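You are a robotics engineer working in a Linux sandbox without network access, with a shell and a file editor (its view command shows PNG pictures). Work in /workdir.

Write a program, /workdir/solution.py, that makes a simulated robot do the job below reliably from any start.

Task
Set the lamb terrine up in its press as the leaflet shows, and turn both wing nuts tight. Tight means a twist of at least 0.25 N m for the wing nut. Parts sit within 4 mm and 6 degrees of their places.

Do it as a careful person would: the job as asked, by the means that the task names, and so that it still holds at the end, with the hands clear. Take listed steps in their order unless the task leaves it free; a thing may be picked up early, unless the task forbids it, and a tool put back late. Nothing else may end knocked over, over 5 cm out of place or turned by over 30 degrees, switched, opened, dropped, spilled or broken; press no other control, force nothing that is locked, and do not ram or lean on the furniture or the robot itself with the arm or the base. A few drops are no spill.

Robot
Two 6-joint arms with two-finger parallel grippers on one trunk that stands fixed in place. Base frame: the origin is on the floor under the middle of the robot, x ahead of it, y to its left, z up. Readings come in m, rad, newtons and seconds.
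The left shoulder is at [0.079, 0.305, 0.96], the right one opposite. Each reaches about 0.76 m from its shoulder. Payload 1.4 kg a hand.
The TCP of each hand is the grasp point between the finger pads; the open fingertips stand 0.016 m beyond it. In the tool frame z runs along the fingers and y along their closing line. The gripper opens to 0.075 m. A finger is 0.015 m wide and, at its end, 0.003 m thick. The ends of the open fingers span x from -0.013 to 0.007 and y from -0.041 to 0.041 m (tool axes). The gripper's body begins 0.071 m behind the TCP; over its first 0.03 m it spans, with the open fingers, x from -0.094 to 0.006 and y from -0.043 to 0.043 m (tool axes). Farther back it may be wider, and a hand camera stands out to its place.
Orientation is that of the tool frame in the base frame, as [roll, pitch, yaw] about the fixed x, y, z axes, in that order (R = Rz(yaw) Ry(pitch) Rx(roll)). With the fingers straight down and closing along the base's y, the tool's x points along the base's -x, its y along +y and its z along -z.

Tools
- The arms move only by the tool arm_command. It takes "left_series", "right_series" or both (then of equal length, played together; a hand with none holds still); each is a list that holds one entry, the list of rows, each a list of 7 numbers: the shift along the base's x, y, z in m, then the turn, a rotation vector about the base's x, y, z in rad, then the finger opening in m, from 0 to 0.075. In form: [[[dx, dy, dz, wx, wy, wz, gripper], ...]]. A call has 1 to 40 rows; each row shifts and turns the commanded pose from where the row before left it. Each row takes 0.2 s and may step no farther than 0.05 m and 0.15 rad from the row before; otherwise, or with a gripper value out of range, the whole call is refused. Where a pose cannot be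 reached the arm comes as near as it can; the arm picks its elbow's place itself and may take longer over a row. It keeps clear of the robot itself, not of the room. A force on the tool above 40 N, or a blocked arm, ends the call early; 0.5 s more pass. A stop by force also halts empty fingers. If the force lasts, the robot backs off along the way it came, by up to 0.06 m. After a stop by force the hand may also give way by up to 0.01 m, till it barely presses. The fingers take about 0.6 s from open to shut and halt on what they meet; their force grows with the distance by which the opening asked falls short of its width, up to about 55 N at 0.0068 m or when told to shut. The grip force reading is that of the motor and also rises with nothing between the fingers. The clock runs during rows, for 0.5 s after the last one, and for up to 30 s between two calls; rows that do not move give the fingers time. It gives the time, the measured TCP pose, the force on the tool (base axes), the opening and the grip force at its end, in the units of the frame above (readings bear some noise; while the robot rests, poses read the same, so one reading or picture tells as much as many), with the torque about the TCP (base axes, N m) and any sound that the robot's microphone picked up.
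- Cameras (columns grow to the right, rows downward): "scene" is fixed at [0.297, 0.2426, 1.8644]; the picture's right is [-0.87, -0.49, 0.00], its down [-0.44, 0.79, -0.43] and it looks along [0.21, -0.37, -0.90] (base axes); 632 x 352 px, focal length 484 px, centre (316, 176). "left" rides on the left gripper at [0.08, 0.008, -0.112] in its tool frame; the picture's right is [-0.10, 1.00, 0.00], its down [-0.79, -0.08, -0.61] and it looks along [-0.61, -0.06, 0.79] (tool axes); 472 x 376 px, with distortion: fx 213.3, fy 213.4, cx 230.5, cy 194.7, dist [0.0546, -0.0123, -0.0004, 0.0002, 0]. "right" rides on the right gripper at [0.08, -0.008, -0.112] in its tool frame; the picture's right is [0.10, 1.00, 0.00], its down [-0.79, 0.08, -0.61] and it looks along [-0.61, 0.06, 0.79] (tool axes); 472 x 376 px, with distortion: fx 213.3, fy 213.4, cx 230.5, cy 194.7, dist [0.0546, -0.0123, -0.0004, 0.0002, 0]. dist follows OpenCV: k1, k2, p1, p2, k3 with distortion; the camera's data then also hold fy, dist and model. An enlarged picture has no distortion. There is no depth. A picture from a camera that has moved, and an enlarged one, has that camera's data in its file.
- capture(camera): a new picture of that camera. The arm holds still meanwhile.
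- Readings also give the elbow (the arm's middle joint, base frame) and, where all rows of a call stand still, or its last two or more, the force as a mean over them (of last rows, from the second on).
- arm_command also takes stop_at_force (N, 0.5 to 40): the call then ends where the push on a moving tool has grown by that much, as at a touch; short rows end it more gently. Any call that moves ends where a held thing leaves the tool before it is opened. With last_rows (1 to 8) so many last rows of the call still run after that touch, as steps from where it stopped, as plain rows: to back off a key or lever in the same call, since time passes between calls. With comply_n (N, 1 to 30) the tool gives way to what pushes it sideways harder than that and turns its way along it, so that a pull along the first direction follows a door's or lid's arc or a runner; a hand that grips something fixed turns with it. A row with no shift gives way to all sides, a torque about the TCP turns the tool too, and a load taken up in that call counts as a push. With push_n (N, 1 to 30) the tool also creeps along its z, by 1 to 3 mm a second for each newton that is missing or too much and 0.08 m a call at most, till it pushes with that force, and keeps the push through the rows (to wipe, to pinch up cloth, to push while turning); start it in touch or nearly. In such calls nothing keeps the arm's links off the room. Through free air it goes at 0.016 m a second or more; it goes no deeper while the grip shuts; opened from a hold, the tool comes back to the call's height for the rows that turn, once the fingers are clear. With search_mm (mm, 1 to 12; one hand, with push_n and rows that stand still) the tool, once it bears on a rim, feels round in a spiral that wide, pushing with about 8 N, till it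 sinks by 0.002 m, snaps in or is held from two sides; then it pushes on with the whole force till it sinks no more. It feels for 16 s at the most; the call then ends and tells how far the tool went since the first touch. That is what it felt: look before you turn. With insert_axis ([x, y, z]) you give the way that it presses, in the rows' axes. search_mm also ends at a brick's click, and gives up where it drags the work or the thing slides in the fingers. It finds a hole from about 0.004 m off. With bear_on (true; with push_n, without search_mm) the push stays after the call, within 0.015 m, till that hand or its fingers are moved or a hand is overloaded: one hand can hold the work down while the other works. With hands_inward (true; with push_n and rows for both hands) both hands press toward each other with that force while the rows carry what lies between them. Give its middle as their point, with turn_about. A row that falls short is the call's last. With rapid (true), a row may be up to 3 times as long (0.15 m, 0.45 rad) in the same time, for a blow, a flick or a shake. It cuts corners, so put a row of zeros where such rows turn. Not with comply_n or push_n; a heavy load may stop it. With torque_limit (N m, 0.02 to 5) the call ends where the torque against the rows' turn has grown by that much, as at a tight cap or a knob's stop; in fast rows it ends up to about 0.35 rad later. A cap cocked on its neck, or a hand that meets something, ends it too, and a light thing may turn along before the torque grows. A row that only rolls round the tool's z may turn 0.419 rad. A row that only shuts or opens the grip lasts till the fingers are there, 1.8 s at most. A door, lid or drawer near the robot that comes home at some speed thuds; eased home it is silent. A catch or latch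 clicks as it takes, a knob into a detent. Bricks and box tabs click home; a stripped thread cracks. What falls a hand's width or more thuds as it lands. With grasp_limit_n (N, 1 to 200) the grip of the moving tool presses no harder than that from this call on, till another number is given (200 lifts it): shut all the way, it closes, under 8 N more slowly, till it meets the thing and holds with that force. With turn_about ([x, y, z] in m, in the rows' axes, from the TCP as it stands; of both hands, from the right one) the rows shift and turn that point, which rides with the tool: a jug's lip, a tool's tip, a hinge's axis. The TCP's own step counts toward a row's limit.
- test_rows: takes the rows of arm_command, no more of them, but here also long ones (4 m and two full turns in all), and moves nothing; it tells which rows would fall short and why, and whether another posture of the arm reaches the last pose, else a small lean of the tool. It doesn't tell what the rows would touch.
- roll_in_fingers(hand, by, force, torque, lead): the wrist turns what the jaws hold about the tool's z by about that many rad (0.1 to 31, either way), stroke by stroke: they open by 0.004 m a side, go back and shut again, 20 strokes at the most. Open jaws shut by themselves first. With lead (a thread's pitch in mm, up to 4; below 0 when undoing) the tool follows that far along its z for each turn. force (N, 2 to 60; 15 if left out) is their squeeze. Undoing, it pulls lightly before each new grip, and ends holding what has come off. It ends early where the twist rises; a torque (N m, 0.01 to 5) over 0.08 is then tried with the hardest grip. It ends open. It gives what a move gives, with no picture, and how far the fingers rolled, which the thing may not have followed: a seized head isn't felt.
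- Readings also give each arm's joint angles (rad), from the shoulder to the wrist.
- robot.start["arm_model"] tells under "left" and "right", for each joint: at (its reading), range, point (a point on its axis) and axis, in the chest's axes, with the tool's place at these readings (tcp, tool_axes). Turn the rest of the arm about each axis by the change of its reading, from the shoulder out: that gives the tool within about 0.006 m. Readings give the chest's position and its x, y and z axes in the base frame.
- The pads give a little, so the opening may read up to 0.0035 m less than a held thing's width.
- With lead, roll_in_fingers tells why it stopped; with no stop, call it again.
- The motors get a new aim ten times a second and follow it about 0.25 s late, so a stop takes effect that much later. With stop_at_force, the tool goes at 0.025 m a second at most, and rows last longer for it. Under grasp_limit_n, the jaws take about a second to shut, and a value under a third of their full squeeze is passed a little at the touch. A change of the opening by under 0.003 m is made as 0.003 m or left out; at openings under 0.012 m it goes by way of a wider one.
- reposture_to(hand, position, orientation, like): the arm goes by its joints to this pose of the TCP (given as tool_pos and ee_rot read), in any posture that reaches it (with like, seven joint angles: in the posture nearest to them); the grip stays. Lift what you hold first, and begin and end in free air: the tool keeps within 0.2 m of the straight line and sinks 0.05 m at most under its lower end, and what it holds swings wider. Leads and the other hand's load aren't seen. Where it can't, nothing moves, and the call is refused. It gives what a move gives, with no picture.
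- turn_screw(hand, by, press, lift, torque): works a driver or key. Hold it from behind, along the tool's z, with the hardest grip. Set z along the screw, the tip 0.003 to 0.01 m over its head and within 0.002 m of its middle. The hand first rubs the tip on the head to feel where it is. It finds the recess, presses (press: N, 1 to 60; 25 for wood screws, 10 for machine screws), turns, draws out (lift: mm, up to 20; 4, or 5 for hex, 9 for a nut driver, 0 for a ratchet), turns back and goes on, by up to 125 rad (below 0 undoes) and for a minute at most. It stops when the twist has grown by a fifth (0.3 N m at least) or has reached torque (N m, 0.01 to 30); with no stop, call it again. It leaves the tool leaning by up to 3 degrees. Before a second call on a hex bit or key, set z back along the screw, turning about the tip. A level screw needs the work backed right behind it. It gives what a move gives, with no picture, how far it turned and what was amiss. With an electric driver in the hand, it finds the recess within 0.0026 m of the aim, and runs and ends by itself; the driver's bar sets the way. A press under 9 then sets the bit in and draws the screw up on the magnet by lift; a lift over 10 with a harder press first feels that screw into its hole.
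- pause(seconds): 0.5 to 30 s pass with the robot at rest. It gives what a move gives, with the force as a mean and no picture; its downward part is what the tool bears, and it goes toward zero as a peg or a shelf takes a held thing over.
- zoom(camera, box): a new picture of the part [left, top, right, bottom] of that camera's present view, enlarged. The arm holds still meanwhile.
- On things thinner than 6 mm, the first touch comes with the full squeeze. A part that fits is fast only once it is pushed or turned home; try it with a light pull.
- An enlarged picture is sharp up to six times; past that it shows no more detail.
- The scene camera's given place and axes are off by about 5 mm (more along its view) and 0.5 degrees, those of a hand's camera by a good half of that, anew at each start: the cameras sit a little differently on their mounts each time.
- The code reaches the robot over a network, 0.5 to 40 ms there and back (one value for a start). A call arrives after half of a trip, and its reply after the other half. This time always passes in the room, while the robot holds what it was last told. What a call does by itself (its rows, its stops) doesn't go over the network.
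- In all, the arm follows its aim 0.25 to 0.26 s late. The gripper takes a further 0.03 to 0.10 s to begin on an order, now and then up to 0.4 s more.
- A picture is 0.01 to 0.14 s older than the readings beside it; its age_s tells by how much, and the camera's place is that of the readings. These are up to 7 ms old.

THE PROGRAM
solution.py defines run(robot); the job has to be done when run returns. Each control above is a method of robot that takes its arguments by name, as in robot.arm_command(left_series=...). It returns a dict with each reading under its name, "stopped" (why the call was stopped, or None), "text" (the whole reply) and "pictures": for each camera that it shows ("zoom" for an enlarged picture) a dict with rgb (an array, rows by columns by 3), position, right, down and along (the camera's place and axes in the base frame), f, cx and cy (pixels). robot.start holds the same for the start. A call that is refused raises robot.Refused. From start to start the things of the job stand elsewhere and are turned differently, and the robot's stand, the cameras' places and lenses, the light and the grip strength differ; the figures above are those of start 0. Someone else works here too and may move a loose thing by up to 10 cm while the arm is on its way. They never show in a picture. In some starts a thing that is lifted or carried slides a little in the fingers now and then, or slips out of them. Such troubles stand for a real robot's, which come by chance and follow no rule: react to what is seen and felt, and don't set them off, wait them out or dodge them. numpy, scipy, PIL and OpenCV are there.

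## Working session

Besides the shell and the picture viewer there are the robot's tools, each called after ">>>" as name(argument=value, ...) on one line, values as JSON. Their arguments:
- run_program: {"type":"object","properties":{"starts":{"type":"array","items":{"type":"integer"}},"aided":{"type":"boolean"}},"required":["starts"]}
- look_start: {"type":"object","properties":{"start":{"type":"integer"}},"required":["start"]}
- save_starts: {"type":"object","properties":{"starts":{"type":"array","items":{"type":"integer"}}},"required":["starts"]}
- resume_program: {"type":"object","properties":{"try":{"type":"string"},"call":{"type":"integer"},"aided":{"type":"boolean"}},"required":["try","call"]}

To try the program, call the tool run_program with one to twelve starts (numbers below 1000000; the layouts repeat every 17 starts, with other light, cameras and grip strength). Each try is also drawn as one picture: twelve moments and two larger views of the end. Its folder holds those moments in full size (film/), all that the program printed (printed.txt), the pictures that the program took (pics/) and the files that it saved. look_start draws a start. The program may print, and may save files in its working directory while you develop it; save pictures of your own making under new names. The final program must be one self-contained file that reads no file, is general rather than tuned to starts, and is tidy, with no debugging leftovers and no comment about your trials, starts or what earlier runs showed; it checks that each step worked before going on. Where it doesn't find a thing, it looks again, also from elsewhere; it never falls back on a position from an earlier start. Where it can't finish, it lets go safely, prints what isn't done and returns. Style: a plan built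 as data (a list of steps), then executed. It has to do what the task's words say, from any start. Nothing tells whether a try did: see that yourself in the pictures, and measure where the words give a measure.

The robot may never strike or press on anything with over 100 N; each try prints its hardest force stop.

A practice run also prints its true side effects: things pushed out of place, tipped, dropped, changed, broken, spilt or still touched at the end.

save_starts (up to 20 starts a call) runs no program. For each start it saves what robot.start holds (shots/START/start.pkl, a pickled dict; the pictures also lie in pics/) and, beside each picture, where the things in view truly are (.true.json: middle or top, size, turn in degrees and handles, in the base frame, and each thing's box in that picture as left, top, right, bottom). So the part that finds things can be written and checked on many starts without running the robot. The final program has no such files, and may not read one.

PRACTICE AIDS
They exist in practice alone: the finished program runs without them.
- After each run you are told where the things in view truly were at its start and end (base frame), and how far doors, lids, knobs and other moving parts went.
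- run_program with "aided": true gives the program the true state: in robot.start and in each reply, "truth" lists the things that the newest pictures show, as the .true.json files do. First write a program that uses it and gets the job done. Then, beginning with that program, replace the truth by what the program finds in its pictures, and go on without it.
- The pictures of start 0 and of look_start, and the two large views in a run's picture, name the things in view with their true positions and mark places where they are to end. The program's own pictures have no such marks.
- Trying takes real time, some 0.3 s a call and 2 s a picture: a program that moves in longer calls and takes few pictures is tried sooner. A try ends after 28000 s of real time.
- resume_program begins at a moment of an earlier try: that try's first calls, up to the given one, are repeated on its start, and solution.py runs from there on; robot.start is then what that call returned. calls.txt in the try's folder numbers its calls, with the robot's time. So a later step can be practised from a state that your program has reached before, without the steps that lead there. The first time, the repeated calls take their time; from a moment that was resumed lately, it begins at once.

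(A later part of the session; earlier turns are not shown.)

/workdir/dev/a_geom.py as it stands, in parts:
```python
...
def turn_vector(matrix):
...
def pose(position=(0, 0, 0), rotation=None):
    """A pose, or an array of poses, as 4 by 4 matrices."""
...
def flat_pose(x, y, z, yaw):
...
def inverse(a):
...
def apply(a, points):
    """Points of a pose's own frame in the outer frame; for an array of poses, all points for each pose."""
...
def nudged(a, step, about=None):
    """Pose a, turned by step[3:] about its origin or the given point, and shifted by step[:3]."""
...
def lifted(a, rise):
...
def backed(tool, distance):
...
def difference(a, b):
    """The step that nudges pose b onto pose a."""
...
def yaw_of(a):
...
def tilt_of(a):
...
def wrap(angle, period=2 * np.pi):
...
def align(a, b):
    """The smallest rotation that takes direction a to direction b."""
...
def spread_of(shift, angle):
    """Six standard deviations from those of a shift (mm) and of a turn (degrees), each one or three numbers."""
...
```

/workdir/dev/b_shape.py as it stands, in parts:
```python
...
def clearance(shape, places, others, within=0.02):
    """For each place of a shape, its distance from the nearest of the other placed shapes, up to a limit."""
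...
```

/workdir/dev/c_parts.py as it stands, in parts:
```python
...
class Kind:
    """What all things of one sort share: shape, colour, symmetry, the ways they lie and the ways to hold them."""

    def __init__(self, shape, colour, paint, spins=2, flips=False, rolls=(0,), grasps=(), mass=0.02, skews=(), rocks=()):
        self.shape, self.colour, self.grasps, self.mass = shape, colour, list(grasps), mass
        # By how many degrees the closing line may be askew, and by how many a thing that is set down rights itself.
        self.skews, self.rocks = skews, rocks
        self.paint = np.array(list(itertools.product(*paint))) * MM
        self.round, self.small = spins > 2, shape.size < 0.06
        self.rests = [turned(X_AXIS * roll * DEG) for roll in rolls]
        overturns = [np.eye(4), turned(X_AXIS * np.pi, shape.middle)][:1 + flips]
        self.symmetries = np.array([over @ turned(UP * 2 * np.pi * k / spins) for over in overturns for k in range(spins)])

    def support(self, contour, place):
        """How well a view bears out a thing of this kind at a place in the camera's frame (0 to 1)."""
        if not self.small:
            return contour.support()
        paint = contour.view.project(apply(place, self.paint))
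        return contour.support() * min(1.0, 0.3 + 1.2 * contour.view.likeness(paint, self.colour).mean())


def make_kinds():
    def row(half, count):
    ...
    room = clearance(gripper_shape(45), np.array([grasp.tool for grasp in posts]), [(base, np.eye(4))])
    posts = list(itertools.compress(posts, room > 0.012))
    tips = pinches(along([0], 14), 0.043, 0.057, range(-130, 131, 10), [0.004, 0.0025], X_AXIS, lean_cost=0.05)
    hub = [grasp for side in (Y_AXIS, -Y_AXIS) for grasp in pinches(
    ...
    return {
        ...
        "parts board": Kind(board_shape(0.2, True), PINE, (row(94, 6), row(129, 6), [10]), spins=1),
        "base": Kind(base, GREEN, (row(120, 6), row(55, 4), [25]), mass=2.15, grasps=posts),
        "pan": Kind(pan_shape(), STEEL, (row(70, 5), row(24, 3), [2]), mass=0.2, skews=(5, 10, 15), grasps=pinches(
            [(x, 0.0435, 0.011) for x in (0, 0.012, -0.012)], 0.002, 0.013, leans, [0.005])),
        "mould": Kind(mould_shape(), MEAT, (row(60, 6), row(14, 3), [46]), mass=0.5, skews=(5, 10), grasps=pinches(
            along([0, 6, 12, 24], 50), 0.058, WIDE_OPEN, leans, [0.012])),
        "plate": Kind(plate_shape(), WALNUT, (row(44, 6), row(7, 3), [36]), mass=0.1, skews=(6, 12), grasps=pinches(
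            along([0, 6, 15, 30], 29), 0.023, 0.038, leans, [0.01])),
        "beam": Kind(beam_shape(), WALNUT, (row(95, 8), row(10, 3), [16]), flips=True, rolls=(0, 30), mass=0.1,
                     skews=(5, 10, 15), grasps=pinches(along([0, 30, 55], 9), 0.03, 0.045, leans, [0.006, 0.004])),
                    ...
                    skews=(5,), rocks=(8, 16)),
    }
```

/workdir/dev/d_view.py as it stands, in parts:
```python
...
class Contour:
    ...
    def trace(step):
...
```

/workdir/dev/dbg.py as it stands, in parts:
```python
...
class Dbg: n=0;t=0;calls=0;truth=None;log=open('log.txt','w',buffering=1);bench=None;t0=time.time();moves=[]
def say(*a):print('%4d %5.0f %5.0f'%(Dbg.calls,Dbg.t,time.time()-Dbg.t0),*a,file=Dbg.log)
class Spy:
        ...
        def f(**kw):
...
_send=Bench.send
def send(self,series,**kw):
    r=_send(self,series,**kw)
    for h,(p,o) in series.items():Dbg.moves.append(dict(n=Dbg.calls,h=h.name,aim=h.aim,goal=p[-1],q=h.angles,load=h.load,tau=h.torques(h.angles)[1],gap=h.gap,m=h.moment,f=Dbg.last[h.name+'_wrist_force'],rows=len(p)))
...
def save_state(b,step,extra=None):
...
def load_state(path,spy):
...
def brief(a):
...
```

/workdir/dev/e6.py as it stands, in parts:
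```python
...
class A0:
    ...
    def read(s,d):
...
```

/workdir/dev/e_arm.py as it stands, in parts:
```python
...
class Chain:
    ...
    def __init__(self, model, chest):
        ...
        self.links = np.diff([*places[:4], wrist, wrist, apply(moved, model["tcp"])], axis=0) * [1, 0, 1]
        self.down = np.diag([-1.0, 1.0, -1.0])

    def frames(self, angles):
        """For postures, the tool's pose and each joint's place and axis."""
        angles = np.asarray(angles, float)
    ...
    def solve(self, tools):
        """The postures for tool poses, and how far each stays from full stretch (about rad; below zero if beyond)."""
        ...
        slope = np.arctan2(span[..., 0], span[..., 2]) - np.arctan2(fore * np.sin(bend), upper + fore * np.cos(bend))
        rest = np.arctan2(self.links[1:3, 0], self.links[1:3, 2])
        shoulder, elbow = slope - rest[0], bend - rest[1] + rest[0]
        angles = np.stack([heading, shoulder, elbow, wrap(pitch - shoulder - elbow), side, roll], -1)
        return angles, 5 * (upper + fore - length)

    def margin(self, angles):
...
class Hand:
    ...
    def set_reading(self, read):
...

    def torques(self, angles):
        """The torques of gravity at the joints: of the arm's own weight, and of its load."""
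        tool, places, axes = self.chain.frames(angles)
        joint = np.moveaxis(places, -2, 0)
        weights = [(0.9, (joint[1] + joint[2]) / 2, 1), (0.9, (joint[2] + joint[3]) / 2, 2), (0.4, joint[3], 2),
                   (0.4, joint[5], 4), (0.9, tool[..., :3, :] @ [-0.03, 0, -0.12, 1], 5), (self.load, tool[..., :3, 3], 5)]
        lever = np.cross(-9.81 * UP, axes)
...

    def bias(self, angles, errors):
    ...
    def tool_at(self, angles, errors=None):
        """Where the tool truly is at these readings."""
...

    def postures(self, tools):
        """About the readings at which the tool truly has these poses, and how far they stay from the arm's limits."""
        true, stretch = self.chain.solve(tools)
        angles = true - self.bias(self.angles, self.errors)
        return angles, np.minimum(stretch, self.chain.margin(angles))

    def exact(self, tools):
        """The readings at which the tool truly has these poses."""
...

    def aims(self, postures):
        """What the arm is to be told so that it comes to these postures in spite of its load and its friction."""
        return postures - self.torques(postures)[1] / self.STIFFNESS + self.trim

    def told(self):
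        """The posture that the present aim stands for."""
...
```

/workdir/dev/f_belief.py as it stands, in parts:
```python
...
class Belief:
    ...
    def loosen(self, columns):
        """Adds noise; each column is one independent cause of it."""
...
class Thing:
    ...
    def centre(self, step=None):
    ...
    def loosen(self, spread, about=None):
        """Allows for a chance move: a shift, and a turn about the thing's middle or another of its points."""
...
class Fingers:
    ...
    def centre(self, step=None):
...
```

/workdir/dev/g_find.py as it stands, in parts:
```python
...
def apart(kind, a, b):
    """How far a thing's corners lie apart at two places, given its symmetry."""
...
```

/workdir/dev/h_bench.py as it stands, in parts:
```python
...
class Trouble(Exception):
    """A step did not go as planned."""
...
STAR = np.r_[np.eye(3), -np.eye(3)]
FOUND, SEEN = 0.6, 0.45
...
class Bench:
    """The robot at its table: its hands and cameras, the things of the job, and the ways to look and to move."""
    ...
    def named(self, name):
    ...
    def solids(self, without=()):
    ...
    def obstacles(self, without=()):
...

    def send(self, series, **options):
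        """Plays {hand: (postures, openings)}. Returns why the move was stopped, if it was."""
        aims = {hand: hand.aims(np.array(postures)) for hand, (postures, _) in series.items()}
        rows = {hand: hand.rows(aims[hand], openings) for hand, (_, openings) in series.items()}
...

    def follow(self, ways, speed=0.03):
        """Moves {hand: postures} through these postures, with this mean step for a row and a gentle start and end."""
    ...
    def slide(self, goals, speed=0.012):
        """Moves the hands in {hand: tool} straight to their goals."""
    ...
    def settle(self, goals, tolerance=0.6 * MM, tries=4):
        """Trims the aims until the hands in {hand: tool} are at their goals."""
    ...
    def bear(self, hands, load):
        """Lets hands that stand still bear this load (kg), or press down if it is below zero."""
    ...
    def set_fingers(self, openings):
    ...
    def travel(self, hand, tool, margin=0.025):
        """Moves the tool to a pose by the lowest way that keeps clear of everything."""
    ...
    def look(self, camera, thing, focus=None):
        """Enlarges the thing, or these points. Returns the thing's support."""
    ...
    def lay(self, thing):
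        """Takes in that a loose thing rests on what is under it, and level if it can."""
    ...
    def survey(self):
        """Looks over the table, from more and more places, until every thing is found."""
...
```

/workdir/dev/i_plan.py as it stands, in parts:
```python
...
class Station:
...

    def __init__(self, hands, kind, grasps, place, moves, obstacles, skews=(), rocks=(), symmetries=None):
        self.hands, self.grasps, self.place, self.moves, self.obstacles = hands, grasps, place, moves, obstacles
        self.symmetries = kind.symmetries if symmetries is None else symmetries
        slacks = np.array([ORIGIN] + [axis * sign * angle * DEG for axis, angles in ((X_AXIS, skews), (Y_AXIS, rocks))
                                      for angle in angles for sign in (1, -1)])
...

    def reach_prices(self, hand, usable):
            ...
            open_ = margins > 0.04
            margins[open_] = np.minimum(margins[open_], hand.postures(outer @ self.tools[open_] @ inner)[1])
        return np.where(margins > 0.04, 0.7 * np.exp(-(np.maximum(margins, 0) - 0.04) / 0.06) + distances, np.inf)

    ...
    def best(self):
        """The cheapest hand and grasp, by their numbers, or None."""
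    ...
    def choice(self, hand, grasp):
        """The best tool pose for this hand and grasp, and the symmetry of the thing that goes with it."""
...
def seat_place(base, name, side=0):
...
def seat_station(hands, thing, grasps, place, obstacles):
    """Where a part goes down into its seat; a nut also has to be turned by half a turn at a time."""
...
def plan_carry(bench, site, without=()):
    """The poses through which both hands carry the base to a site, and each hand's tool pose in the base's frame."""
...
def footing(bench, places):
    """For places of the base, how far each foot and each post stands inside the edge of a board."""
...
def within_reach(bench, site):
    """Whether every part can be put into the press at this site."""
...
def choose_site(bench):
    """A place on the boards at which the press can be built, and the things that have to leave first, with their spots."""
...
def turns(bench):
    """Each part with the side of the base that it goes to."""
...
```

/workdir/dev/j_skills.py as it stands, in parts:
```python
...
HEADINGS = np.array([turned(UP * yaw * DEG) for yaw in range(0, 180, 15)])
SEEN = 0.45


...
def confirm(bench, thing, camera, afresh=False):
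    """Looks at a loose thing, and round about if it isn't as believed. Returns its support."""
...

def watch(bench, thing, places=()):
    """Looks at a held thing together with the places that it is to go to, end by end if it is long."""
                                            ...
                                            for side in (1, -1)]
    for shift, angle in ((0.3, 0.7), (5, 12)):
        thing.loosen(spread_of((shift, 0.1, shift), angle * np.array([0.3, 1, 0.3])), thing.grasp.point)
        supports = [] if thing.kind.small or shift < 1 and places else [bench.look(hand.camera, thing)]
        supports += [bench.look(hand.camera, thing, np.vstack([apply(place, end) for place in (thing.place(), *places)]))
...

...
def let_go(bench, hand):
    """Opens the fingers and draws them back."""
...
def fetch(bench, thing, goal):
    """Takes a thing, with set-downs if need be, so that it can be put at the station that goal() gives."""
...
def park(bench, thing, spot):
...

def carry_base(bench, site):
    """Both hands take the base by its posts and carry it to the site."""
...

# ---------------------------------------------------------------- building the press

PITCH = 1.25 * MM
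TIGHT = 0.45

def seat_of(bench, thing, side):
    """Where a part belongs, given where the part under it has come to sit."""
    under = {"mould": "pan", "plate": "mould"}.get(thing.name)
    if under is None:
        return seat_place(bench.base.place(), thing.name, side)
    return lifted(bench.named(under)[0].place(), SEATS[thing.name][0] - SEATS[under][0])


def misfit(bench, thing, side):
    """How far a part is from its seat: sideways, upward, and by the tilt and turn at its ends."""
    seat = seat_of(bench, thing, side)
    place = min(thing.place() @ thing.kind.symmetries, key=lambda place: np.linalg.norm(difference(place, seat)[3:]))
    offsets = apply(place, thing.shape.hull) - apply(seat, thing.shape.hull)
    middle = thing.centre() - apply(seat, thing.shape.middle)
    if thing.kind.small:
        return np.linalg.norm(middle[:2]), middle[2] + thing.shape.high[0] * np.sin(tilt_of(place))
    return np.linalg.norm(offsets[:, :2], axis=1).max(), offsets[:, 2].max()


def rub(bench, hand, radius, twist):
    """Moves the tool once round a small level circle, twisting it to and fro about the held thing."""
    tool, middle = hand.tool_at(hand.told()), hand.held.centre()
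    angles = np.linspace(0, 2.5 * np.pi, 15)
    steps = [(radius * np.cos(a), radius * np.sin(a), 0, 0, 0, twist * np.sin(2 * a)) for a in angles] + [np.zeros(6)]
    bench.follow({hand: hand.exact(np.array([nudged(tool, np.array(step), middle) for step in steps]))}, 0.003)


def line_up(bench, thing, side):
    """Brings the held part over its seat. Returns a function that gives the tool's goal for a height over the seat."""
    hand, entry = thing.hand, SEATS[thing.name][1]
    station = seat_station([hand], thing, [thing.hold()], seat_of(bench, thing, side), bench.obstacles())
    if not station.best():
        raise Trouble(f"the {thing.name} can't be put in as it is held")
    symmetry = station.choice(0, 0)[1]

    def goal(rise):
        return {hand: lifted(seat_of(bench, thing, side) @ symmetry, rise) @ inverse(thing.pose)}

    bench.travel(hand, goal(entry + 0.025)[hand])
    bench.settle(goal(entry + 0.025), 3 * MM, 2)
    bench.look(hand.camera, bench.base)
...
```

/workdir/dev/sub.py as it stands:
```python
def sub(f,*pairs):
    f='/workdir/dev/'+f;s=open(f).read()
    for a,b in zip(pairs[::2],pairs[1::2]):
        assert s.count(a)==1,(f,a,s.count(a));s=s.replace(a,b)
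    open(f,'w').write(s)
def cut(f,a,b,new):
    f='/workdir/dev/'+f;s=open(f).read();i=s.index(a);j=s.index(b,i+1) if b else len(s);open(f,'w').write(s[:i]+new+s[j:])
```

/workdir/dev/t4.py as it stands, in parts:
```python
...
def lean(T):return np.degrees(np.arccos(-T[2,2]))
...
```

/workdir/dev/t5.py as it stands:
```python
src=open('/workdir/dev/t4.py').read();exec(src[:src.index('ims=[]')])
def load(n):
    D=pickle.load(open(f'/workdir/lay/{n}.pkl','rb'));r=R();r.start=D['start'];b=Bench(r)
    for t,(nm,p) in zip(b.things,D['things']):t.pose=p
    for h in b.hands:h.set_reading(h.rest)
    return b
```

```bash
cd /workdir/dev
cat > /tmp/ed1.py <<'E'
exec(open('/workdir/dev/sub.py').read())
sub('e_arm.py','''    def torques(self, angles):
        """The torques of gravity at the joints: of the arm's own weight, and of its load."""
        tool, places, axes = self.chain.frames(angles)
''','''    def torques(self, angles, load=None):
        """The torques of gravity at the joints: of the arm's own weight, and of its load."""
        tool, places, axes = self.chain.frames(angles)
        load = self.load if load is None else load
''','(self.load, tool[..., :3, 3], 5)]','(load, tool[..., :3, 3], 5)]',
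'''    def aims(self, postures):''','''    def aims(self, postures, loads=None):''',
'self.torques(postures)[1] / self.STIFFNESS + self.trim','self.torques(postures, loads)[1] / self.STIFFNESS + self.trim')
sub('h_bench.py','def send(self, series, **options):','def send(self, series, loads=None, **options):',
'hand.aims(np.array(postures)) for','hand.aims(np.array(postures), loads) for')
sub('j_skills.py','SEEN = 0.45\n','')
cut('j_skills.py','def carry_base(','# ---------------------------------------------------------------- building','''def swing(path):
    """The base's pose and the share of its weight that the hands bear, for each row of a carry along a path.

    The arms yield so far under the base that they count as blocked if they stand still, so a carry is a single call."""
    start, top_a, top_b, site = path[[0, 1, -2, -1]]
    across = int(np.clip(np.linalg.norm(difference(top_b, top_a)[:3]) / 0.018, 6, 15))
    stages = [(start, 0, 0), (lifted(start, 0.01), 1, 5), (top_a, 1, 4), (top_b, 1, across), (lifted(site, 0.02), 1, 4),
              (lifted(site, -0.014), 1, 8), (lifted(site, -0.004), 0, 4)]
    rows = []
    for (a, share_a, _), (b, share_b, count) in zip(stages, stages[1:]):
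        for time in np.arange(1, count + 1) / count:
            eased = time * time * (3 - 2 * time) if b is top_b else time
            rows.append((nudged(a, difference(b, a) * eased), share_a + (share_b - share_a) * time))
    return map(np.array, zip(*rows))


def carry_base(bench, site):
    """Both hands take the base by its posts and carry it to the site."""
    base, carry = bench.base, plan_carry(bench, site)
    if carry is None or clearance(base.shape, site[None], bench.solids([base, *bench.boards]))[0] < 0.004:
        raise Trouble("the way for the base isn't clear")
    path, holds = carry

    def tools(distance):
        return {hand: backed(base.place() @ hold, distance) for hand, hold in holds.items()}

    bench.set_fingers(dict.fromkeys(holds, 0.045))
    for hand in holds:
        bench.travel(hand, tools(HOVER)[hand])
        if confirm(bench, base, hand.camera) < SEEN or apart(base.kind, base.place(), path[0]) > 0.015:
            raise Trouble("the base isn't where it was")
    bench.slide(tools(0))
    for hand in holds:
        bench.look(hand.camera, base, hand.place()[:3, 3] + 0.07 * STAR)
    bench.settle(tools(0), 1.2 * MM)
    bench.set_fingers(dict.fromkeys(holds, 0))
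    if any(abs(hand.gap - 0.007) > 0.003 for hand in holds):
        raise Trouble("the fingers missed a post")
    path[0] = base.place()
    holds = {hand: inverse(path[0]) @ hand.place() for hand in holds}
    places, shares = swing(path)
    series = {}
    for hand, hold in holds.items():
        hand.load = base.kind.mass / 2
        series[hand] = hand.exact(places @ hold), 0
        hand.load, hand.trim = 0.0, np.zeros(6)
    bench.send(series, shares[:, None] * base.kind.mass / 2)
    bench.bear(bench.hands, 0.0)
    left, right = (hand.place()[:3, 3] for hand in bench.hands)
    was_left, was_right = ((path[-1] @ holds[hand])[:3, 3] for hand in bench.hands)
    change = np.r_[left + right - was_left - was_right, turn_vector(align(was_left - was_right, left - right))]
    base.set(nudged(path[-1], change * [0.5, 0.5, 0, 0, 0, 1]), spread_of((6, 4, 2), (1, 2.5, 2)))
    bench.set_fingers(dict.fromkeys(holds, 0.045))
    bench.slide({hand: backed(hand.place(), HOVER) for hand in holds})
    if min([confirm(bench, base, hand.camera) for hand in holds]) < SEEN:
        raise Trouble("the base isn't where it was put")
    bench.lay(base)


def stands_ready(bench):
    """Whether the base stands firmly where every part can be put into it."""
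    place = bench.base.place()
    return (tilt_of(place) < 4.5 * DEG and footing(bench, place[None])[0, 4:].min() > 0.006
            and within_reach(bench, place))


def place_base(bench):
    """Makes room for the base within reach of the arms, and carries it there."""
    if stands_ready(bench):
        return
    site, moves = choose_site(bench)
    for thing, spot in moves:
        park(bench, thing, spot)
    bench.survey()
    carry_base(bench, site)
    bench.survey()
    if not stands_ready(bench):
        raise Trouble("the base doesn't stand well")


''')
cut('j_skills.py','PITCH = 1.25',None,'''def seat_of(bench, thing, side):
    """Where a part belongs, given where the part under it has come to sit."""
    seat = seat_place(bench.base.place(), thing.name, side)
    under = {"mould": "pan", "plate": "mould"}.get(thing.name)
    if under is None:
        return seat
    own = inverse(seat) @ bench.named(under)[0].place()
    return seat @ flat_pose(*own[:2, 3], 0, wrap(yaw_of(own), np.pi))


def misfit(bench, thing, side):
    """How far a part is from its seat, sideways and upward, where it is farthest."""
    shape = thing.shape
    own = inverse(seat_of(bench, thing, side)) @ thing.place() @ thing.kind.symmetries
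    own = own[np.trace(own, axis1=1, axis2=2).argmax()]
    points = np.array([ORIGIN, UP * shape.high[2]]) if thing.kind.small else shape.hull
    sideways = np.linalg.norm((apply(own, points) - points)[:, :2], axis=1).max()
    return sideways, (apply(own, shape.hull) - shape.hull)[:, 2].max()


def rub(bench, hand, radius, twist):
    """Moves the tool once round a small level circle, twisting it to and fro about the held thing."""
    tool, middle = hand.tool_at(hand.told()), hand.held.centre()
    angles = np.linspace(0, 2.5 * np.pi, 15)
    steps = [(radius * np.cos(a), radius * np.sin(a), 0, 0, 0, twist * np.sin(2 * a)) for a in angles] + [np.zeros(6)]
    bench.follow({hand: hand.exact(np.array([nudged(tool, np.array(step), middle) for step in steps]))}, 0.003)


def line_up(bench, thing, side):
    """Brings the held part over its seat. Returns a function that gives the tool's goal for a height over the seat."""
    hand, entry = thing.hand, SEATS[thing.name][1]
    station = seat_station([hand], thing, [thing.hold()], seat_of(bench, thing, side), bench.obstacles())
    if not station.best():
        raise Trouble(f"the {thing.name} can't be put in as it is held")
    symmetry = station.choice(0, 0)[1]

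    def goal(rise):
        return {hand: seat_of(bench, thing, side) @ pose(UP * rise) @ symmetry @ inverse(thing.pose)}

    bench.travel(hand, goal(entry + 0.025)[hand])
    bench.settle(goal(entry + 0.025), 3 * MM, 2)
    bench.base.loosen(spread_of(0.3, 0.1))
    bench.look(hand.camera, bench.base)
    watch(bench, thing, slack=1.5)
    return goal


def aim_in(bench, thing, side, goal):
    """Lowers the held part until it is just over its guides, looking and correcting on the way."""
    entry = SEATS[thing.name][1]
    for rise, tolerance in ((0.012, 1.5 * MM), (0.005, 0.8 * MM), (0.003, 0.45 * MM)):
        bench.slide(goal(entry + rise), 0.005)
        if rise > 0.004:
            watch(bench, thing, [goal(entry - 0.006)[thing.hand] @ thing.pose])
        bench.settle(goal(entry + rise), tolerance, 4)


def insert(bench, thing, side):
    """Lowers the held part into its seat and lets it go there."""
    hand, entry = thing.hand, SEATS[thing.name][1]
    goal = line_up(bench, thing, side)

    def inside():
        return misfit(bench, thing, side)[1] < max(entry - 0.004, 0.002)

    for _ in range(4):
        aim_in(bench, thing, side, goal)
        bench.slide(goal(max(entry - 0.008, -0.003)), 0.002)
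        for radius in (0.002, 0.0035, 0.005):
            if inside():
                break
            bench.bear([hand], -0.2)
            rub(bench, hand, radius, 0 if thing.kind.small else 8 * radius)
        watch(bench, thing, [thing.place()], 0.8)
        hand.load = thing.kind.mass
        if inside():
            break
    else:
        raise Trouble(f"the {thing.name} doesn't go in")
    if entry > 0.01:
        bench.slide(goal(-0.002), 0.004)
    bench.bear([hand], -0.15)
    if misfit(bench, thing, side)[1] > 0.003:
        rub(bench, hand, 0.002, 0 if thing.kind.small else 0.016)
    let_go(bench, hand)
    bench.look(hand.camera, thing)
    if max(misfit(bench, thing, side)) > 0.004:
        raise Trouble(f"the {thing.name} doesn't sit in its place")
    thing.seat = (side,)


def put_in(bench, name, side):
    """Fetches a part and puts it into the press."""
    seat = seat_place(bench.base.place(), name, side)
    thing = min((thing for thing in bench.named(name) if not thing.seat),
                key=lambda thing: side * (seat[:3, 0] @ (seat[:3, 3] - thing.centre())))
    fetch(bench, thing, lambda: seat_station(bench.hands, thing, thing.kind.grasps, seat_of(bench, thing, side),
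                                             bench.obstacles([thing])))
    (start_nut if name == "nut" else insert)(bench, thing, side)
''')
sub('j_skills.py','def watch(bench, thing, places=()):','def watch(bench, thing, places=(), slack=0.3):',
'''    for shift, angle in ((0.3, 0.7), (5, 12)):
        thing.loosen(spread_of((shift, 0.1, shift), angle * np.array([0.3, 1, 0.3])), thing.grasp.point)
''','''    for shift in (slack, 5):
        thing.loosen(spread_of((shift, 0.1, shift), shift * np.array([0.7, 2.4, 0.7])), thing.grasp.point)
''')
E
python /tmp/ed1.py
cat > k_nuts.py <<'E'
# ---------------------------------------------------------------- the wing nuts

PITCH = 1.25 * MM
TIGHT = 0.45
STROKE = 184 * DEG


def on_post(bench, nut, side):
    """The nut's pose, brought onto the axis of its post."""
    own = inverse(bench.base.place()) @ nut.place()
    return bench.base.place() @ flat_pose(side * POST, 0, own[2, 3], yaw_of(own))


def screwed(place, angle):
    """The pose of a nut after it has been turned down its thread by this angle."""
    return place @ flat_pose(0, 0, -PITCH * angle / (2 * np.pi), -angle)


def wind(bench, hand, place, hold, angle, step, **options):
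    """Moves a hand along with a nut that turns from this place. Returns why it was stopped, if it was."""
    angles = np.linspace(0, angle, int(abs(angle) / step) + 2)[1:]
    tools = np.array([screwed(place, turned_by) @ hold for turned_by in angles])
    return bench.send({hand: (hand.exact(tools), hand.opening)}, **options)


def start_nut(bench, nut, side):
    goal = line_up(bench, nut, side)
    aim_in(bench, nut, side, goal)
    raise SystemExit
E
cat > r2.py <<'E'
RESUME=None
def run(robot):
    spy=Spy(robot)
    try:
        if RESUME:b,k0,(site,moves)=load_state(RESUME,spy)
        else:
            b=Bench(spy);b.survey();site,moves=choose_site(b);k0=0;say('site',brief(site),[(t.name,brief(p)) for t,p in moves])
        def carry(b,site):
            b.survey();carry_base(b,site);say('base',brief(b.base.place()),'ready',stands_ready(b));b.survey()
        steps=[(park,t,p) for t,p in moves]+[(carry,site)]+[(put_in,t.name,s) for t,s in turns(b)]
        for k,(f,*a) in list(enumerate(steps))[k0:]:
            save_state(b,k,(site,moves));f(b,*a)
    except BaseException as e:
        say('END',traceback.format_exc()[-700:] if not isinstance(e,(Trouble,SystemExit)) else repr(e));save_state(Dbg.bench,99,(None,None))
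E
python - <<'E'
exec(open('/workdir/dev/sub.py').read())
sub('dbg.py',"def send(self,series,**kw):\n    r=_send(self,series,**kw)","def send(self,series,*a,**kw):\n    r=_send(self,series,*a,**kw)")
E
python build.py dbg.py r2.py; cat lib.py; export OMP_NUM_THREADS=1 OPENBLAS_NUM_THREADS=1
cat > /tmp/t7.py <<'E'
exec(open('/workdir/dev/t5.py').read())
for n in (0,1,3,7,12):
    b=load(n);site,moves=choose_site(b)
    for t,p in moves:t.pose=p
    path,holds=plan_carry(b,site);places,shares=swing(path)
    out=[]
    for h,hold in holds.items():
        h.set_reading(path[0]@hold);h.aim=h.angles
        h.load=1.07;q=h.exact(places@hold);h.load=0
        a=h.aims(q,shares[:,None]*1.07);r=h.rows(a,0)
        out.append((len(r),np.linalg.norm(r[:,:3],axis=1).max().round(3),np.linalg.norm(r[:,3:6],axis=1).max().round(3),h.chain.margin(a).min().round(2),h.chain.solve(h.chain.tool(a))[1].min().round(2),np.abs(h.chain.solve(h.chain.tool(a))[0]-a).max().round(3)))
    print(n,site[:2,3],[t.name for t,p in moves],(path[0][:2,3]).round(3),round(path[1][2,3]-TABLE,3),out,flush=True)
E
timeout 550 python /tmp/t7.py
```

```text
2345 lines
import glob,pickle,time,sys,os
for f in sorted(glob.glob('/workdir/dev/[a-m]_*.py')):exec(compile(open(f).read(),f,'exec'))
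np.set_printoptions(precision=3,suppress=True,linewidth=190)
TN={'press base':'base','drip pan':'pan','terrine mould':'mould','pressing plate':'plate','press beam':'beam','mould board':'mould board','press parts board':'parts board','press spring':'spring','thick washer':'washer','wing nut':'nut'}
def draw(v,cs,k=1,im=None,col=(0,0,255)):
    if im is None:im=cv2.resize(v.rgb[...,::-1],None,fx=k,fy=k,interpolation=cv2.INTER_CUBIC)
    for c in cs:
        for u in (c.pixels+.5)*k-.5:cv2.circle(im,(int(u[0]*16),int(u[1]*16)),12,col,-1,cv2.LINE_AA,4)
    return im
def sheet(ims,cols,w,h,out='/tmp/v.png'):
    M=np.zeros((-(-len(ims)//cols)*h,cols*w,3),np.uint8)
    for k,i in enumerate(ims):
        s=min(w/i.shape[1],h/i.shape[0]);i=cv2.resize(i,(int(i.shape[1]*s),int(i.shape[0]*s)),interpolation=cv2.INTER_AREA);M[k//cols*h:k//cols*h+i.shape[0],k%cols*w:k%cols*w+i.shape[1]]=i
    cv2.imwrite(out,M)
0 [0.435 0.031] ['mould', 'plate', 'nut'] [ 0.741 -0.087] 0.08 [(40, np.float64(0.048), np.float64(0.118), np.float64(-0.14), np.float64(0.03), np.float64(6.283)), (40, np.float64(0.044), np.float64(0.114), np.float64(0.13), np.float64(0.33), np.float64(0.0))]
1 [0.37  0.078] ['mould', 'pan', 'plate'] [ 0.622 -0.03 ] 0.07 [(40, np.float64(0.034), np.float64(0.09), np.float64(0.37), np.float64(0.3), np.float64(0.0)), (40, np.float64(0.035), np.float64(0.094), np.float64(0.69), np.float64(0.48), np.float64(0.0))]
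3 [0.356 0.174] ['mould', 'pan', 'plate'] [ 0.572 -0.006] 0.07 [(40, np.float64(0.029), np.float64(0.08), np.float64(0.5), np.float64(0.45), np.float64(0.0)), (40, np.float64(0.031), np.float64(0.085), np.float64(0.96), np.float64(0.53), np.float64(0.0))]
7 [0.42  0.172] ['mould', 'pan', 'plate'] [0.685 0.06 ] 0.065 [(40, np.float64(0.038), np.float64(0.099), np.float64(0.41), np.float64(0.31), np.float64(0.0)), (40, np.float64(0.045), np.float64(0.114), np.float64(0.35), np.float64(0.33), np.float64(0.0))]
12 [0.415 0.176] ['pan', 'plate'] [0.588 0.052] 0.065 [(36, np.float64(0.029), np.float64(0.08), np.float64(0.6), np.float64(0.51), np.float64(0.0)), (36, np.float64(0.035), np.float64(0.094), np.float64(1.02), np.float64(0.5), np.float64(0.0))]
```

```bash
cd /workdir/dev; export OMP_NUM_THREADS=1 OPENBLAS_NUM_THREADS=1
cat > /tmp/t7.py <<'E'
exec(open('/workdir/dev/t5.py').read())
b=load(0);site=flat_pose(.435,.031,.74,np.pi/2)
path,holds=plan_carry(b,site,b.named('mould')+b.named('plate')+b.named('nut'));places,shares=swing(path)
print(b.hands[0].chain.limits.T,b.hands[0].chain.links)
for h,hold in holds.items():
    h.set_reading(path[0]@hold);h.aim=h.angles
    h.load=1.07;q=h.exact(places@hold);h.load=0
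    a=h.aims(q,shares[:,None]*1.07);print(np.c_[q,a][[0,4,8,16,24,30,35]].round(2),lean(path[0]@hold))
E
timeout 550 python /tmp/t7.py
```

```text
[[-3.019 -1.536 -1.536 -3.107 -1.536 -2.059]
 [ 2.583  2.059  1.484 -0.035  1.536  2.059]] [[ 0.02  -0.     0.041]
 [-0.     0.     0.264]
 [ 0.245  0.     0.06 ]
 [-0.    -0.    -0.074]
 [ 0.     0.     0.   ]
 [-0.044  0.    -0.166]]
[[-0.45  1.39 -0.9  -1.91  0.34  0.06 -0.45  1.37 -0.92 -1.96  0.34  0.06]
 [-0.45  1.37 -0.9  -1.9   0.34  0.06 -0.45  1.28 -0.96 -2.13  0.35  0.06]
 [-0.45  1.28 -0.93 -1.78  0.34  0.06 -0.45  1.18 -0.99 -2.01  0.35  0.06]
 [-0.52  0.57  0.44 -2.43  0.46  0.09 -0.52  0.5   0.39 -2.65  0.47  0.09]
 [-0.63  0.22  1.09 -2.7   0.62  0.13 -0.63  0.17  1.05 -2.91  0.64  0.13]
 [-0.63  0.43  1.11 -2.92  0.62  0.13 -0.63  0.38  1.07 -3.13  0.64  0.13]
 [-0.63  0.55  1.1  -3.04  0.62  0.13 -0.63  0.5   1.07 -3.25  0.64  0.13]] 79.99892022672299
[[ 0.18  1.01 -0.2  -2.16 -0.11 -0.03  0.18  1.   -0.21 -2.2  -0.11 -0.03]
 [ 0.18  1.   -0.2  -2.14 -0.11 -0.03  0.18  0.91 -0.26 -2.37 -0.11 -0.03]
 [ 0.18  0.89 -0.23 -2.   -0.11 -0.03  0.18  0.8  -0.29 -2.23 -0.11 -0.03]
 [ 0.39  0.45  0.55 -2.34 -0.26 -0.07  0.39  0.38  0.5  -2.56 -0.27 -0.07]
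 [ 0.71  0.22  0.95 -2.46 -0.52 -0.15  0.71  0.16  0.9  -2.68 -0.54 -0.15]
 [ 0.71  0.39  0.98 -2.66 -0.52 -0.15  0.71  0.33  0.93 -2.87 -0.54 -0.15]
 [ 0.71  0.49  0.98 -2.76 -0.52 -0.15  0.71  0.43  0.94 -2.98 -0.54 -0.15]] 75.00051240860228
```

```bash
cd /workdir/dev; export OMP_NUM_THREADS=1 OPENBLAS_NUM_THREADS=1
cat > /tmp/ed2.py <<'E'
exec(open('/workdir/dev/sub.py').read())
sub('e_arm.py','''    def postures(self, tools):
        """About the readings at which the tool truly has these poses, and how far they stay from the arm's limits."""
        true, stretch = self.chain.solve(tools)
        angles = true - self.bias(self.angles, self.errors)
        return angles, np.minimum(stretch, self.chain.margin(angles))
''','''    def postures(self, tools, load=0.0):
        """About the readings at which the tool truly has these poses, and how far they stay from the arm's limits."""
        true, stretch = self.chain.solve(tools)
        angles = true - self.bias(self.angles, self.errors)
        margin = np.minimum(stretch, self.chain.margin(angles))
        if load > 0.15:
            aims = angles - self.torques(angles, load)[1] / self.STIFFNESS
            margin = np.minimum(margin, 0.025 + np.minimum(self.chain.margin(aims), aims[..., 2] - self.chain.straight))
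        return angles, margin
''','''        self.down = np.diag([-1.0, 1.0, -1.0])
''','''        self.down = np.diag([-1.0, 1.0, -1.0])
        self.slants = np.arctan2(self.links[1:3, 0], self.links[1:3, 2])
        self.straight = self.slants[0] - self.slants[1]
''','''        rest = np.arctan2(self.links[1:3, 0], self.links[1:3, 2])
        shoulder, elbow = slope - rest[0], bend - rest[1] + rest[0]
''','''        shoulder, elbow = slope - self.slants[0], bend + self.straight
''')
sub('i_plan.py','''skews=(), rocks=(), symmetries=None):
        self.hands, self.grasps, self.place, self.moves, self.obstacles = hands, grasps, place, moves, obstacles
''','''skews=(), rocks=(), symmetries=None):
        self.hands, self.grasps, self.place, self.moves, self.obstacles = hands, grasps, place, moves, obstacles
        self.load = kind.load if kind else 0.0
''','hand.postures(outer @ self.tools[open_] @ inner)[1]','hand.postures(outer @ self.tools[open_] @ inner, self.load)[1]')
sub('c_parts.py','grasps=(), mass=0.02, skews','grasps=(), load=0.02, skews','list(grasps), mass','list(grasps), load','self.grasps, self.mass','self.grasps, self.load',
'mass=2.15','load=1.075','mass=0.2,','load=0.2,','mass=0.5','load=0.5','(row(44, 6), row(7, 3), [36]), mass','(row(44, 6), row(7, 3), [36]), load','rolls=(0, 30), mass','rolls=(0, 30), load',
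'"""What all things of one sort share: shape, colour, symmetry, the ways they lie and the ways to hold them."""','"""What all things of one sort share: shape, colour, symmetry, ways to lie and to be held, and load on a hand."""')
s=open('/workdir/dev/j_skills.py').read().replace('base.kind.mass / 2','base.kind.load').replace('kind.mass','kind.load');open('/workdir/dev/j_skills.py','w').write(s)
E
python /tmp/ed2.py; grep -n "mass" [a-m]_*.py | head; python build.py dbg.py r2.py; bash /tmp/run4.sh 0,1,2 3,7,12 | cut -c1-400
```

```text
e_arm.py:118:        torques = [mass * np.sum((point[..., None, :] - places) * lever, -1) * (np.arange(6) <= last)
e_arm.py:119:                   for mass, point, last in weights]
2351 lines
0: site 0.445 0.015 4 (11s) | park mould R30>30 | park plate R40>40 | park nut R3>0 | carry 65 [80, 70] | pan L20>20 | mould R10>10 | plate R40>40 | beam R21>20 | spring R40>40 | spring R10>10 | washer R39>40 | washer R10>10 | nut R9>beam L10>10 | nut R0>lie R40>up R10>10 32s
1: site 0.370 0.078 1 (9s) | park mould R20>20 | park pan L10>10 | park plate R10>10 | carry 70 [50, 55] | pan L0>0 | mould R10>10 | plate R20>20 | beam R20>20 | spring L40>40 | spring R20>20 | washer R40>40 | washer R0>0 | nut R9>beam L10>10 | nut R10>beam R10>10 20s
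2: site 0.374 0.123 -0 (14s) | park mould L0>5 | park nut R4>20 | park nut R51>32 | park pan L20>20 | park plate L10>10 | park spring L47>0 | carry 95 [60, 50] | pan R20>20 | mould L11>10 | plate L0>0 | beam R20>20 | spring L33>30 | spring L10>10 | washer L40>40 | washer R10>10 | nut R0>beam L10>10 | nut L10>10 20s
3: site 0.356 0.174 -1 (10s) | park mould L20>20 | park pan L20>20 | park plate R20>20 | carry 70 [45, 50] | pan L20>20 | mould L10>10 | plate R30>30 | beam L20>20 | spring L0>0 | spring L10>10 | washer L30>30 | washer R10>10 | nut L11>10 | nut L21>beam L10>10 18s
7: site 0.420 0.172 1 (10s) | park mould L20>20 | park pan L0>0 | park plate R40>40 | carry 65 [60, 75] | pan L0>0 | mould L20>20 | plate R40>40 | beam R10>up L30>30 | spring L40>40 | spring L30>30 | washer L50>50 | washer R30>30 | nut R42>up L20>20 | nut R22>beam L10>10 30s
12: site 0.415 0.176 -1 (7s) | park pan R30>30 | park plate L0>0 | carry 65 [45, 55] | pan R30>30 | mould L0>0 | plate L0>0 | beam L21>20 | spring L10>10 | spring L20>20 | washer L30>30 | washer R20>20 | nut L20>beam L10>10 | nut R10>beam L10>10 19s
```

>>> run_program(starts=[0,1,3,7,12], aided=true)

```text
start 0: the program ran to its end; ended at 71 s after 49 calls; force stops 0; side effects: none; picture: runs/015_start0/film.png
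truly, at the start (base frame, m): press base middle [0.739, -0.085, 0.816], turned -97.0 degrees; drip pan middle [0.57, 0.065, 0.748], turned -90.0 degrees; terrine mould middle [0.474, 0.037, 0.77], turned 93.0 degrees; pressing plate middle [0.515, -0.077, 0.758], turned 0.0 degrees; press beam middle [0.583, -0.275, 0.748], turned -90.0 degrees; press spring middle [0.625, -0.139, 0.745], turned -56.0 degrees; thick washer middle [0.515, -0.31, 0.749], turned 90.0 degrees; press spring middle [0.5, -0.214, 0.755], turned -15.0 degrees; thick washer middle [0.515, -0.37, 0.749], turned 90.0 degrees; wing nut middle [0.413, -0.129, 0.742], turned -114.0 degrees; wing nut middle [0.442, -0.398, 0.748], turned 125.0 degrees; spout cap middle [0.442, 0.31, 0.748], turned 90.0 degrees; goat cheese round middle [0.417, 0.523, 0.748], turned 90.0 degrees; mixing wheel middle [0.442, 0.225, 0.754], turned 90.0 degrees; shaker lid middle [0.527, 0.318, 0.766], turned 90.0 degrees; drying board middle [0.487, 0.27, 0.739], turned -90.0 degrees
truly, at the end (base frame, m): press base middle [0.739, -0.085, 0.816], turned -97.0 degrees; drip pan middle [0.57, 0.065, 0.748], turned -90.0 degrees; terrine mould middle [0.474, 0.037, 0.77], turned 93.0 degrees; pressing plate middle [0.515, -0.077, 0.758], turned 0.0 degrees; press beam middle [0.583, -0.275, 0.748], turned -90.0 degrees; press spring middle [0.625, -0.139, 0.745], turned -56.0 degrees; thick washer middle [0.515, -0.31, 0.749], turned 90.0 degrees; press spring middle [0.5, -0.214, 0.755], turned -15.0 degrees; thick washer middle [0.515, -0.37, 0.749], turned 90.0 degrees; wing nut middle [0.413, -0.129, 0.742], turned -114.0 degrees; wing nut middle [0.442, -0.398, 0.748], turned 125.0 degrees; goat cheese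 round middle [0.417, 0.523, 0.748], turned 90.0 degrees

start 1: the program ran to its end; ended at 145 s after 85 calls; force stops 0; side effects: none; picture: runs/015_start1/film.png
truly, at the start (base frame, m): press base middle [0.621, -0.027, 0.816], turned -89.0 degrees; drip pan middle [0.464, 0.121, 0.748], turned -89.0 degrees; terrine mould middle [0.349, 0.123, 0.77], turned -89.0 degrees; pressing plate middle [0.412, -0.022, 0.758], turned 1.0 degrees; press beam middle [0.48, -0.223, 0.748], turned -91.0 degrees; press spring middle [0.423, -0.171, 0.755], turned -92.0 degrees; thick washer middle [0.411, -0.256, 0.749], turned 89.0 degrees; press spring middle [0.505, -0.002, 0.755], turned 96.0 degrees; thick washer middle [0.41, -0.316, 0.749], turned 89.0 degrees; wing nut middle [0.359, -0.216, 0.748], turned -142.0 degrees; wing nut middle [0.399, -0.354, 0.748], turned 10.0 degrees; spout cap middle [0.342, 0.36, 0.748], turned 90.0 degrees; shaker lid middle [0.427, 0.368, 0.766], turned 90.0 degrees; press parts board middle [0.412, -0.222, 0.743], turned -91.0 degrees; mixing wheel middle [0.342, 0.275, 0.754], turned 90.0 degrees; drying board middle [0.387, 0.32, 0.739], turned -90.0 degrees
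truly, at the end (base frame, m): press base middle [0.621, -0.027, 0.816], turned -89.0 degrees; drip pan middle [0.457, 0.125, 0.748], turned -89.0 degrees; terrine mould middle [0.568, -0.273, 0.76], turned -93.0 degrees; pressing plate middle [0.412, -0.022, 0.758], turned 1.0 degrees; press beam middle [0.48, -0.223, 0.748], turned -91.0 degrees; press spring middle [0.423, -0.171, 0.755], turned -92.0 degrees; thick washer middle [0.411, -0.256, 0.749], turned 89.0 degrees; press spring middle [0.505, -0.002, 0.755], turned 96.0 degrees; thick washer middle [0.41, -0.316, 0.749], turned 89.0 degrees; wing nut middle [0.359, -0.216, 0.748], turned -142.0 degrees; wing nut middle [0.399, -0.354, 0.748], turned 10.0 degrees; mould board middle [0.41, 0.08, 0.735], turned -89.0 degrees; sealing ring middle [0.427, 0.275, 0.75], turned 90.0 degrees; mixing wheel middle [0.342, 0.275, 0.754], turned 90.0 degrees; shaker beaker middle [0.53, 0.27, 0.796], turned -90.0 degrees; drying board middle [0.387, 0.32, 0.739], turned -90.0 degrees

start 3: the program ran to its end; ended at 135 s after 84 calls; force stops 0; side effects: press tray is still touched; picture: runs/015_start3/film.png
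truly, at the start (base frame, m): press base middle [0.571, -0.006, 0.816], turned -86.0 degrees; drip pan middle [0.414, 0.216, 0.748], turned -91.0 degrees; terrine mould middle [0.299, 0.223, 0.77], turned -91.0 degrees; pressing plate middle [0.356, 0.075, 0.758], turned -1.0 degrees; press beam middle [0.433, -0.125, 0.748], turned -90.0 degrees; press spring middle [0.46, 0.086, 0.755], turned -121.0 degrees; thick washer middle [0.365, -0.16, 0.749], turned 90.0 degrees; press spring middle [0.349, -0.064, 0.755], turned 33.0 degrees; thick washer middle [0.365, -0.22, 0.749], turned 90.0 degrees; wing nut middle [0.244, 0.002, 0.74], turned 90.0 degrees; wing nut middle [0.315, -0.008, 0.748], turned -50.0 degrees; press parts board middle [0.365, -0.125, 0.743], turned -90.0 degrees; mould board middle [0.358, 0.177, 0.735], turned -91.0 degrees; wooden tray middle [0.41, -0.405, 0.747], turned -90.0 degrees; tea towel middle [0.388, -0.429, 0.759], its own corners [[0.537, -0.384, 0.737], [0.4, -0.407, 0.737], [0.268, -0.503, 0.748], [0.359, -0.442, 0.788]], 19% lying open; mixing wheel middle [0.292, 0.375, 0.754], turned 90.0 degrees
truly, at the end (base frame, m): press base middle [0.571, -0.006, 0.816], turned -86.0 degrees; drip pan middle [0.339, 0.207, 0.748], turned -91.0 degrees; terrine mould middle [0.51, 0.237, 0.76], turned -89.0 degrees; pressing plate middle [0.356, 0.075, 0.758], turned -1.0 degrees; press beam middle [0.433, -0.125, 0.748], turned -90.0 degrees; press spring middle [0.46, 0.086, 0.755], turned -121.0 degrees; thick washer middle [0.365, -0.16, 0.749], turned 90.0 degrees; press spring middle [0.349, -0.064, 0.755], turned 33.0 degrees; thick washer middle [0.365, -0.22, 0.749], turned 90.0 degrees; wing nut middle [0.244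, 0.002, 0.74], turned 90.0 degrees; wing nut middle [0.315, -0.008, 0.748], turned -50.0 degrees; mould board middle [0.358, 0.177, 0.735], turned -91.0 degrees; sealing ring middle [0.377, 0.375, 0.75], turned 90.0 degrees; mixing wheel middle [0.292, 0.375, 0.754], turned 90.0 degrees; shaker beaker middle [0.48, 0.37, 0.796], turned -90.0 degrees; drying board middle [0.337, 0.42, 0.739], turned -90.0 degrees

start 7: the program ran to its end; ended at 210 s after 127 calls; force stops 0; side effects: none; picture: runs/015_start7/film.png
truly, at the start (base frame, m): press base middle [0.684, 0.059, 0.816], turned -88.0 degrees; drip pan middle [0.52, 0.215, 0.748], turned -90.0 degrees; terrine mould middle [0.405, 0.22, 0.77], turned -90.0 degrees; pressing plate middle [0.465, 0.073, 0.758], turned 0.0 degrees; press beam middle [0.533, -0.125, 0.748], turned -90.0 degrees; press spring middle [0.582, 0.023, 0.745], turned 1.0 degrees; thick washer middle [0.465, -0.16, 0.749], turned 90.0 degrees; press spring middle [0.486, -0.035, 0.755], turned 49.0 degrees; thick washer middle [0.465, -0.22, 0.749], turned 90.0 degrees; wing nut middle [0.578, -0.17, 0.738], turned 91.0 degrees; wing nut middle [0.393, -0.032, 0.748], turned -13.0 degrees; spout cap middle [0.392, 0.46, 0.748], turned 90.0 degrees; mixing wheel middle [0.392, 0.375, 0.754], turned 90.0 degrees; drying board middle [0.437, 0.42, 0.739], turned -90.0 degrees; shaker lid middle [0.477, 0.468, 0.766], turned 90.0 degrees; sealing ring middle [0.477, 0.375, 0.75], turned 90.0 degrees
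truly, at the end (base frame, m): press base middle [0.684, 0.059, 0.816], turned -88.0 degrees; drip pan middle [0.553, 0.208, 0.748], turned -91.0 degrees; terrine mould middle [0.386, -0.124, 0.77], turned -90.0 degrees; pressing plate middle [0.653, -0.234, 0.748], turned 0.0 degrees; press beam middle [0.533, -0.125, 0.748], turned -90.0 degrees; press spring middle [0.582, 0.023, 0.745], turned 1.0 degrees; thick washer middle [0.465, -0.16, 0.749], turned 90.0 degrees; press spring middle [0.486, -0.035, 0.755], turned 49.0 degrees; thick washer middle [0.465, -0.22, 0.749], turned 90.0 degrees; wing nut middle [0.578, -0.17, 0.738], turned 91.0 degrees; wing nut middle [0.393, -0.031, 0.748], turned -11.0 degrees; mould board middle [0.465, 0.175, 0.735], turned -90.0 degrees; mixing wheel middle [0.392, 0.375, 0.754], turned 90.0 degrees; sealing ring middle [0.477, 0.375, 0.75], turned 90.0 degrees; drying board middle [0.437, 0.42, 0.739], turned -90.0 degrees; shaker beaker middle [0.58, 0.37, 0.796], turned -90.0 degrees

start 12: the program ran to its end; ended at 241 s after 156 calls; force stops 0; side effects: press tray is still touched; picture: runs/015_start12/film.png
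truly, at the start (base frame, m): press base middle [0.582, 0.051, 0.816], turned 94.0 degrees; drip pan middle [0.42, 0.215, 0.748], turned -90.0 degrees; terrine mould middle [0.305, 0.22, 0.77], turned -90.0 degrees; pressing plate middle [0.365, 0.073, 0.758], turned 0.0 degrees; press beam middle [0.433, -0.125, 0.748], turned -90.0 degrees; press spring middle [0.422, 0.023, 0.745], turned 95.0 degrees; thick washer middle [0.365, -0.16, 0.749], turned 90.0 degrees; press spring middle [0.367, -0.016, 0.755], turned -99.0 degrees; thick washer middle [0.365, -0.22, 0.749], turned 90.0 degrees; wing nut middle [0.293, -0.1, 0.748], turned 151.0 degrees; wing nut middle [0.309, -0.243, 0.748], turned 124.0 degrees; spout cap middle [0.292, 0.46, 0.748], turned 90.0 degrees; shaker lid middle [0.377, 0.468, 0.766], turned 90.0 degrees; mixing wheel middle [0.292, 0.375, 0.754], turned 90.0 degrees; press parts board middle [0.365, -0.125, 0.743], turned -90.0 degrees; drying board middle [0.337, 0.42, 0.739], turned -90.0 degrees
truly, at the end (base frame, m): press base middle [0.403, 0.174, 0.826], turned 91.0 degrees; drip pan middle [0.564, -0.179, 0.773], turned -179.0 degrees; terrine mould middle [0.305, 0.22, 0.77], turned -90.0 degrees; pressing plate middle [0.273, 0.032, 0.758], turned -90.0 degrees; press beam middle [0.433, -0.125, 0.748], turned -90.0 degrees; press spring middle [0.422, 0.023, 0.745], turned 95.0 degrees; thick washer middle [0.365, -0.16, 0.749], turned 90.0 degrees; press spring middle [0.367, -0.016, 0.755], turned -99.0 degrees; thick washer middle [0.365, -0.22, 0.749], turned 90.0 degrees; wing nut middle [0.293, -0.1, 0.748], turned 151.0 degrees; wing nut middle [0.309, -0.243, 0.748], turned 124.0 degrees; press parts board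 middle [0.365, -0.125, 0.743], turned -90.0 degrees; terrine press leaflet middle [0.798, -0.092, 0.863], turned -84.0 degrees; wooden tray middle [0.41, -0.405, 0.747], turned -90.0 degrees; spout cap middle [0.292, 0.46, 0.748], turned 90.0 degrees; tea towel middle [0.388, -0.429, 0.759], its own corners [[0.537, -0.384, 0.737], [0.4, -0.407, 0.737], [0.268, -0.503, 0.748], [0.359, -0.442, 0.788]], 19% lying open
```

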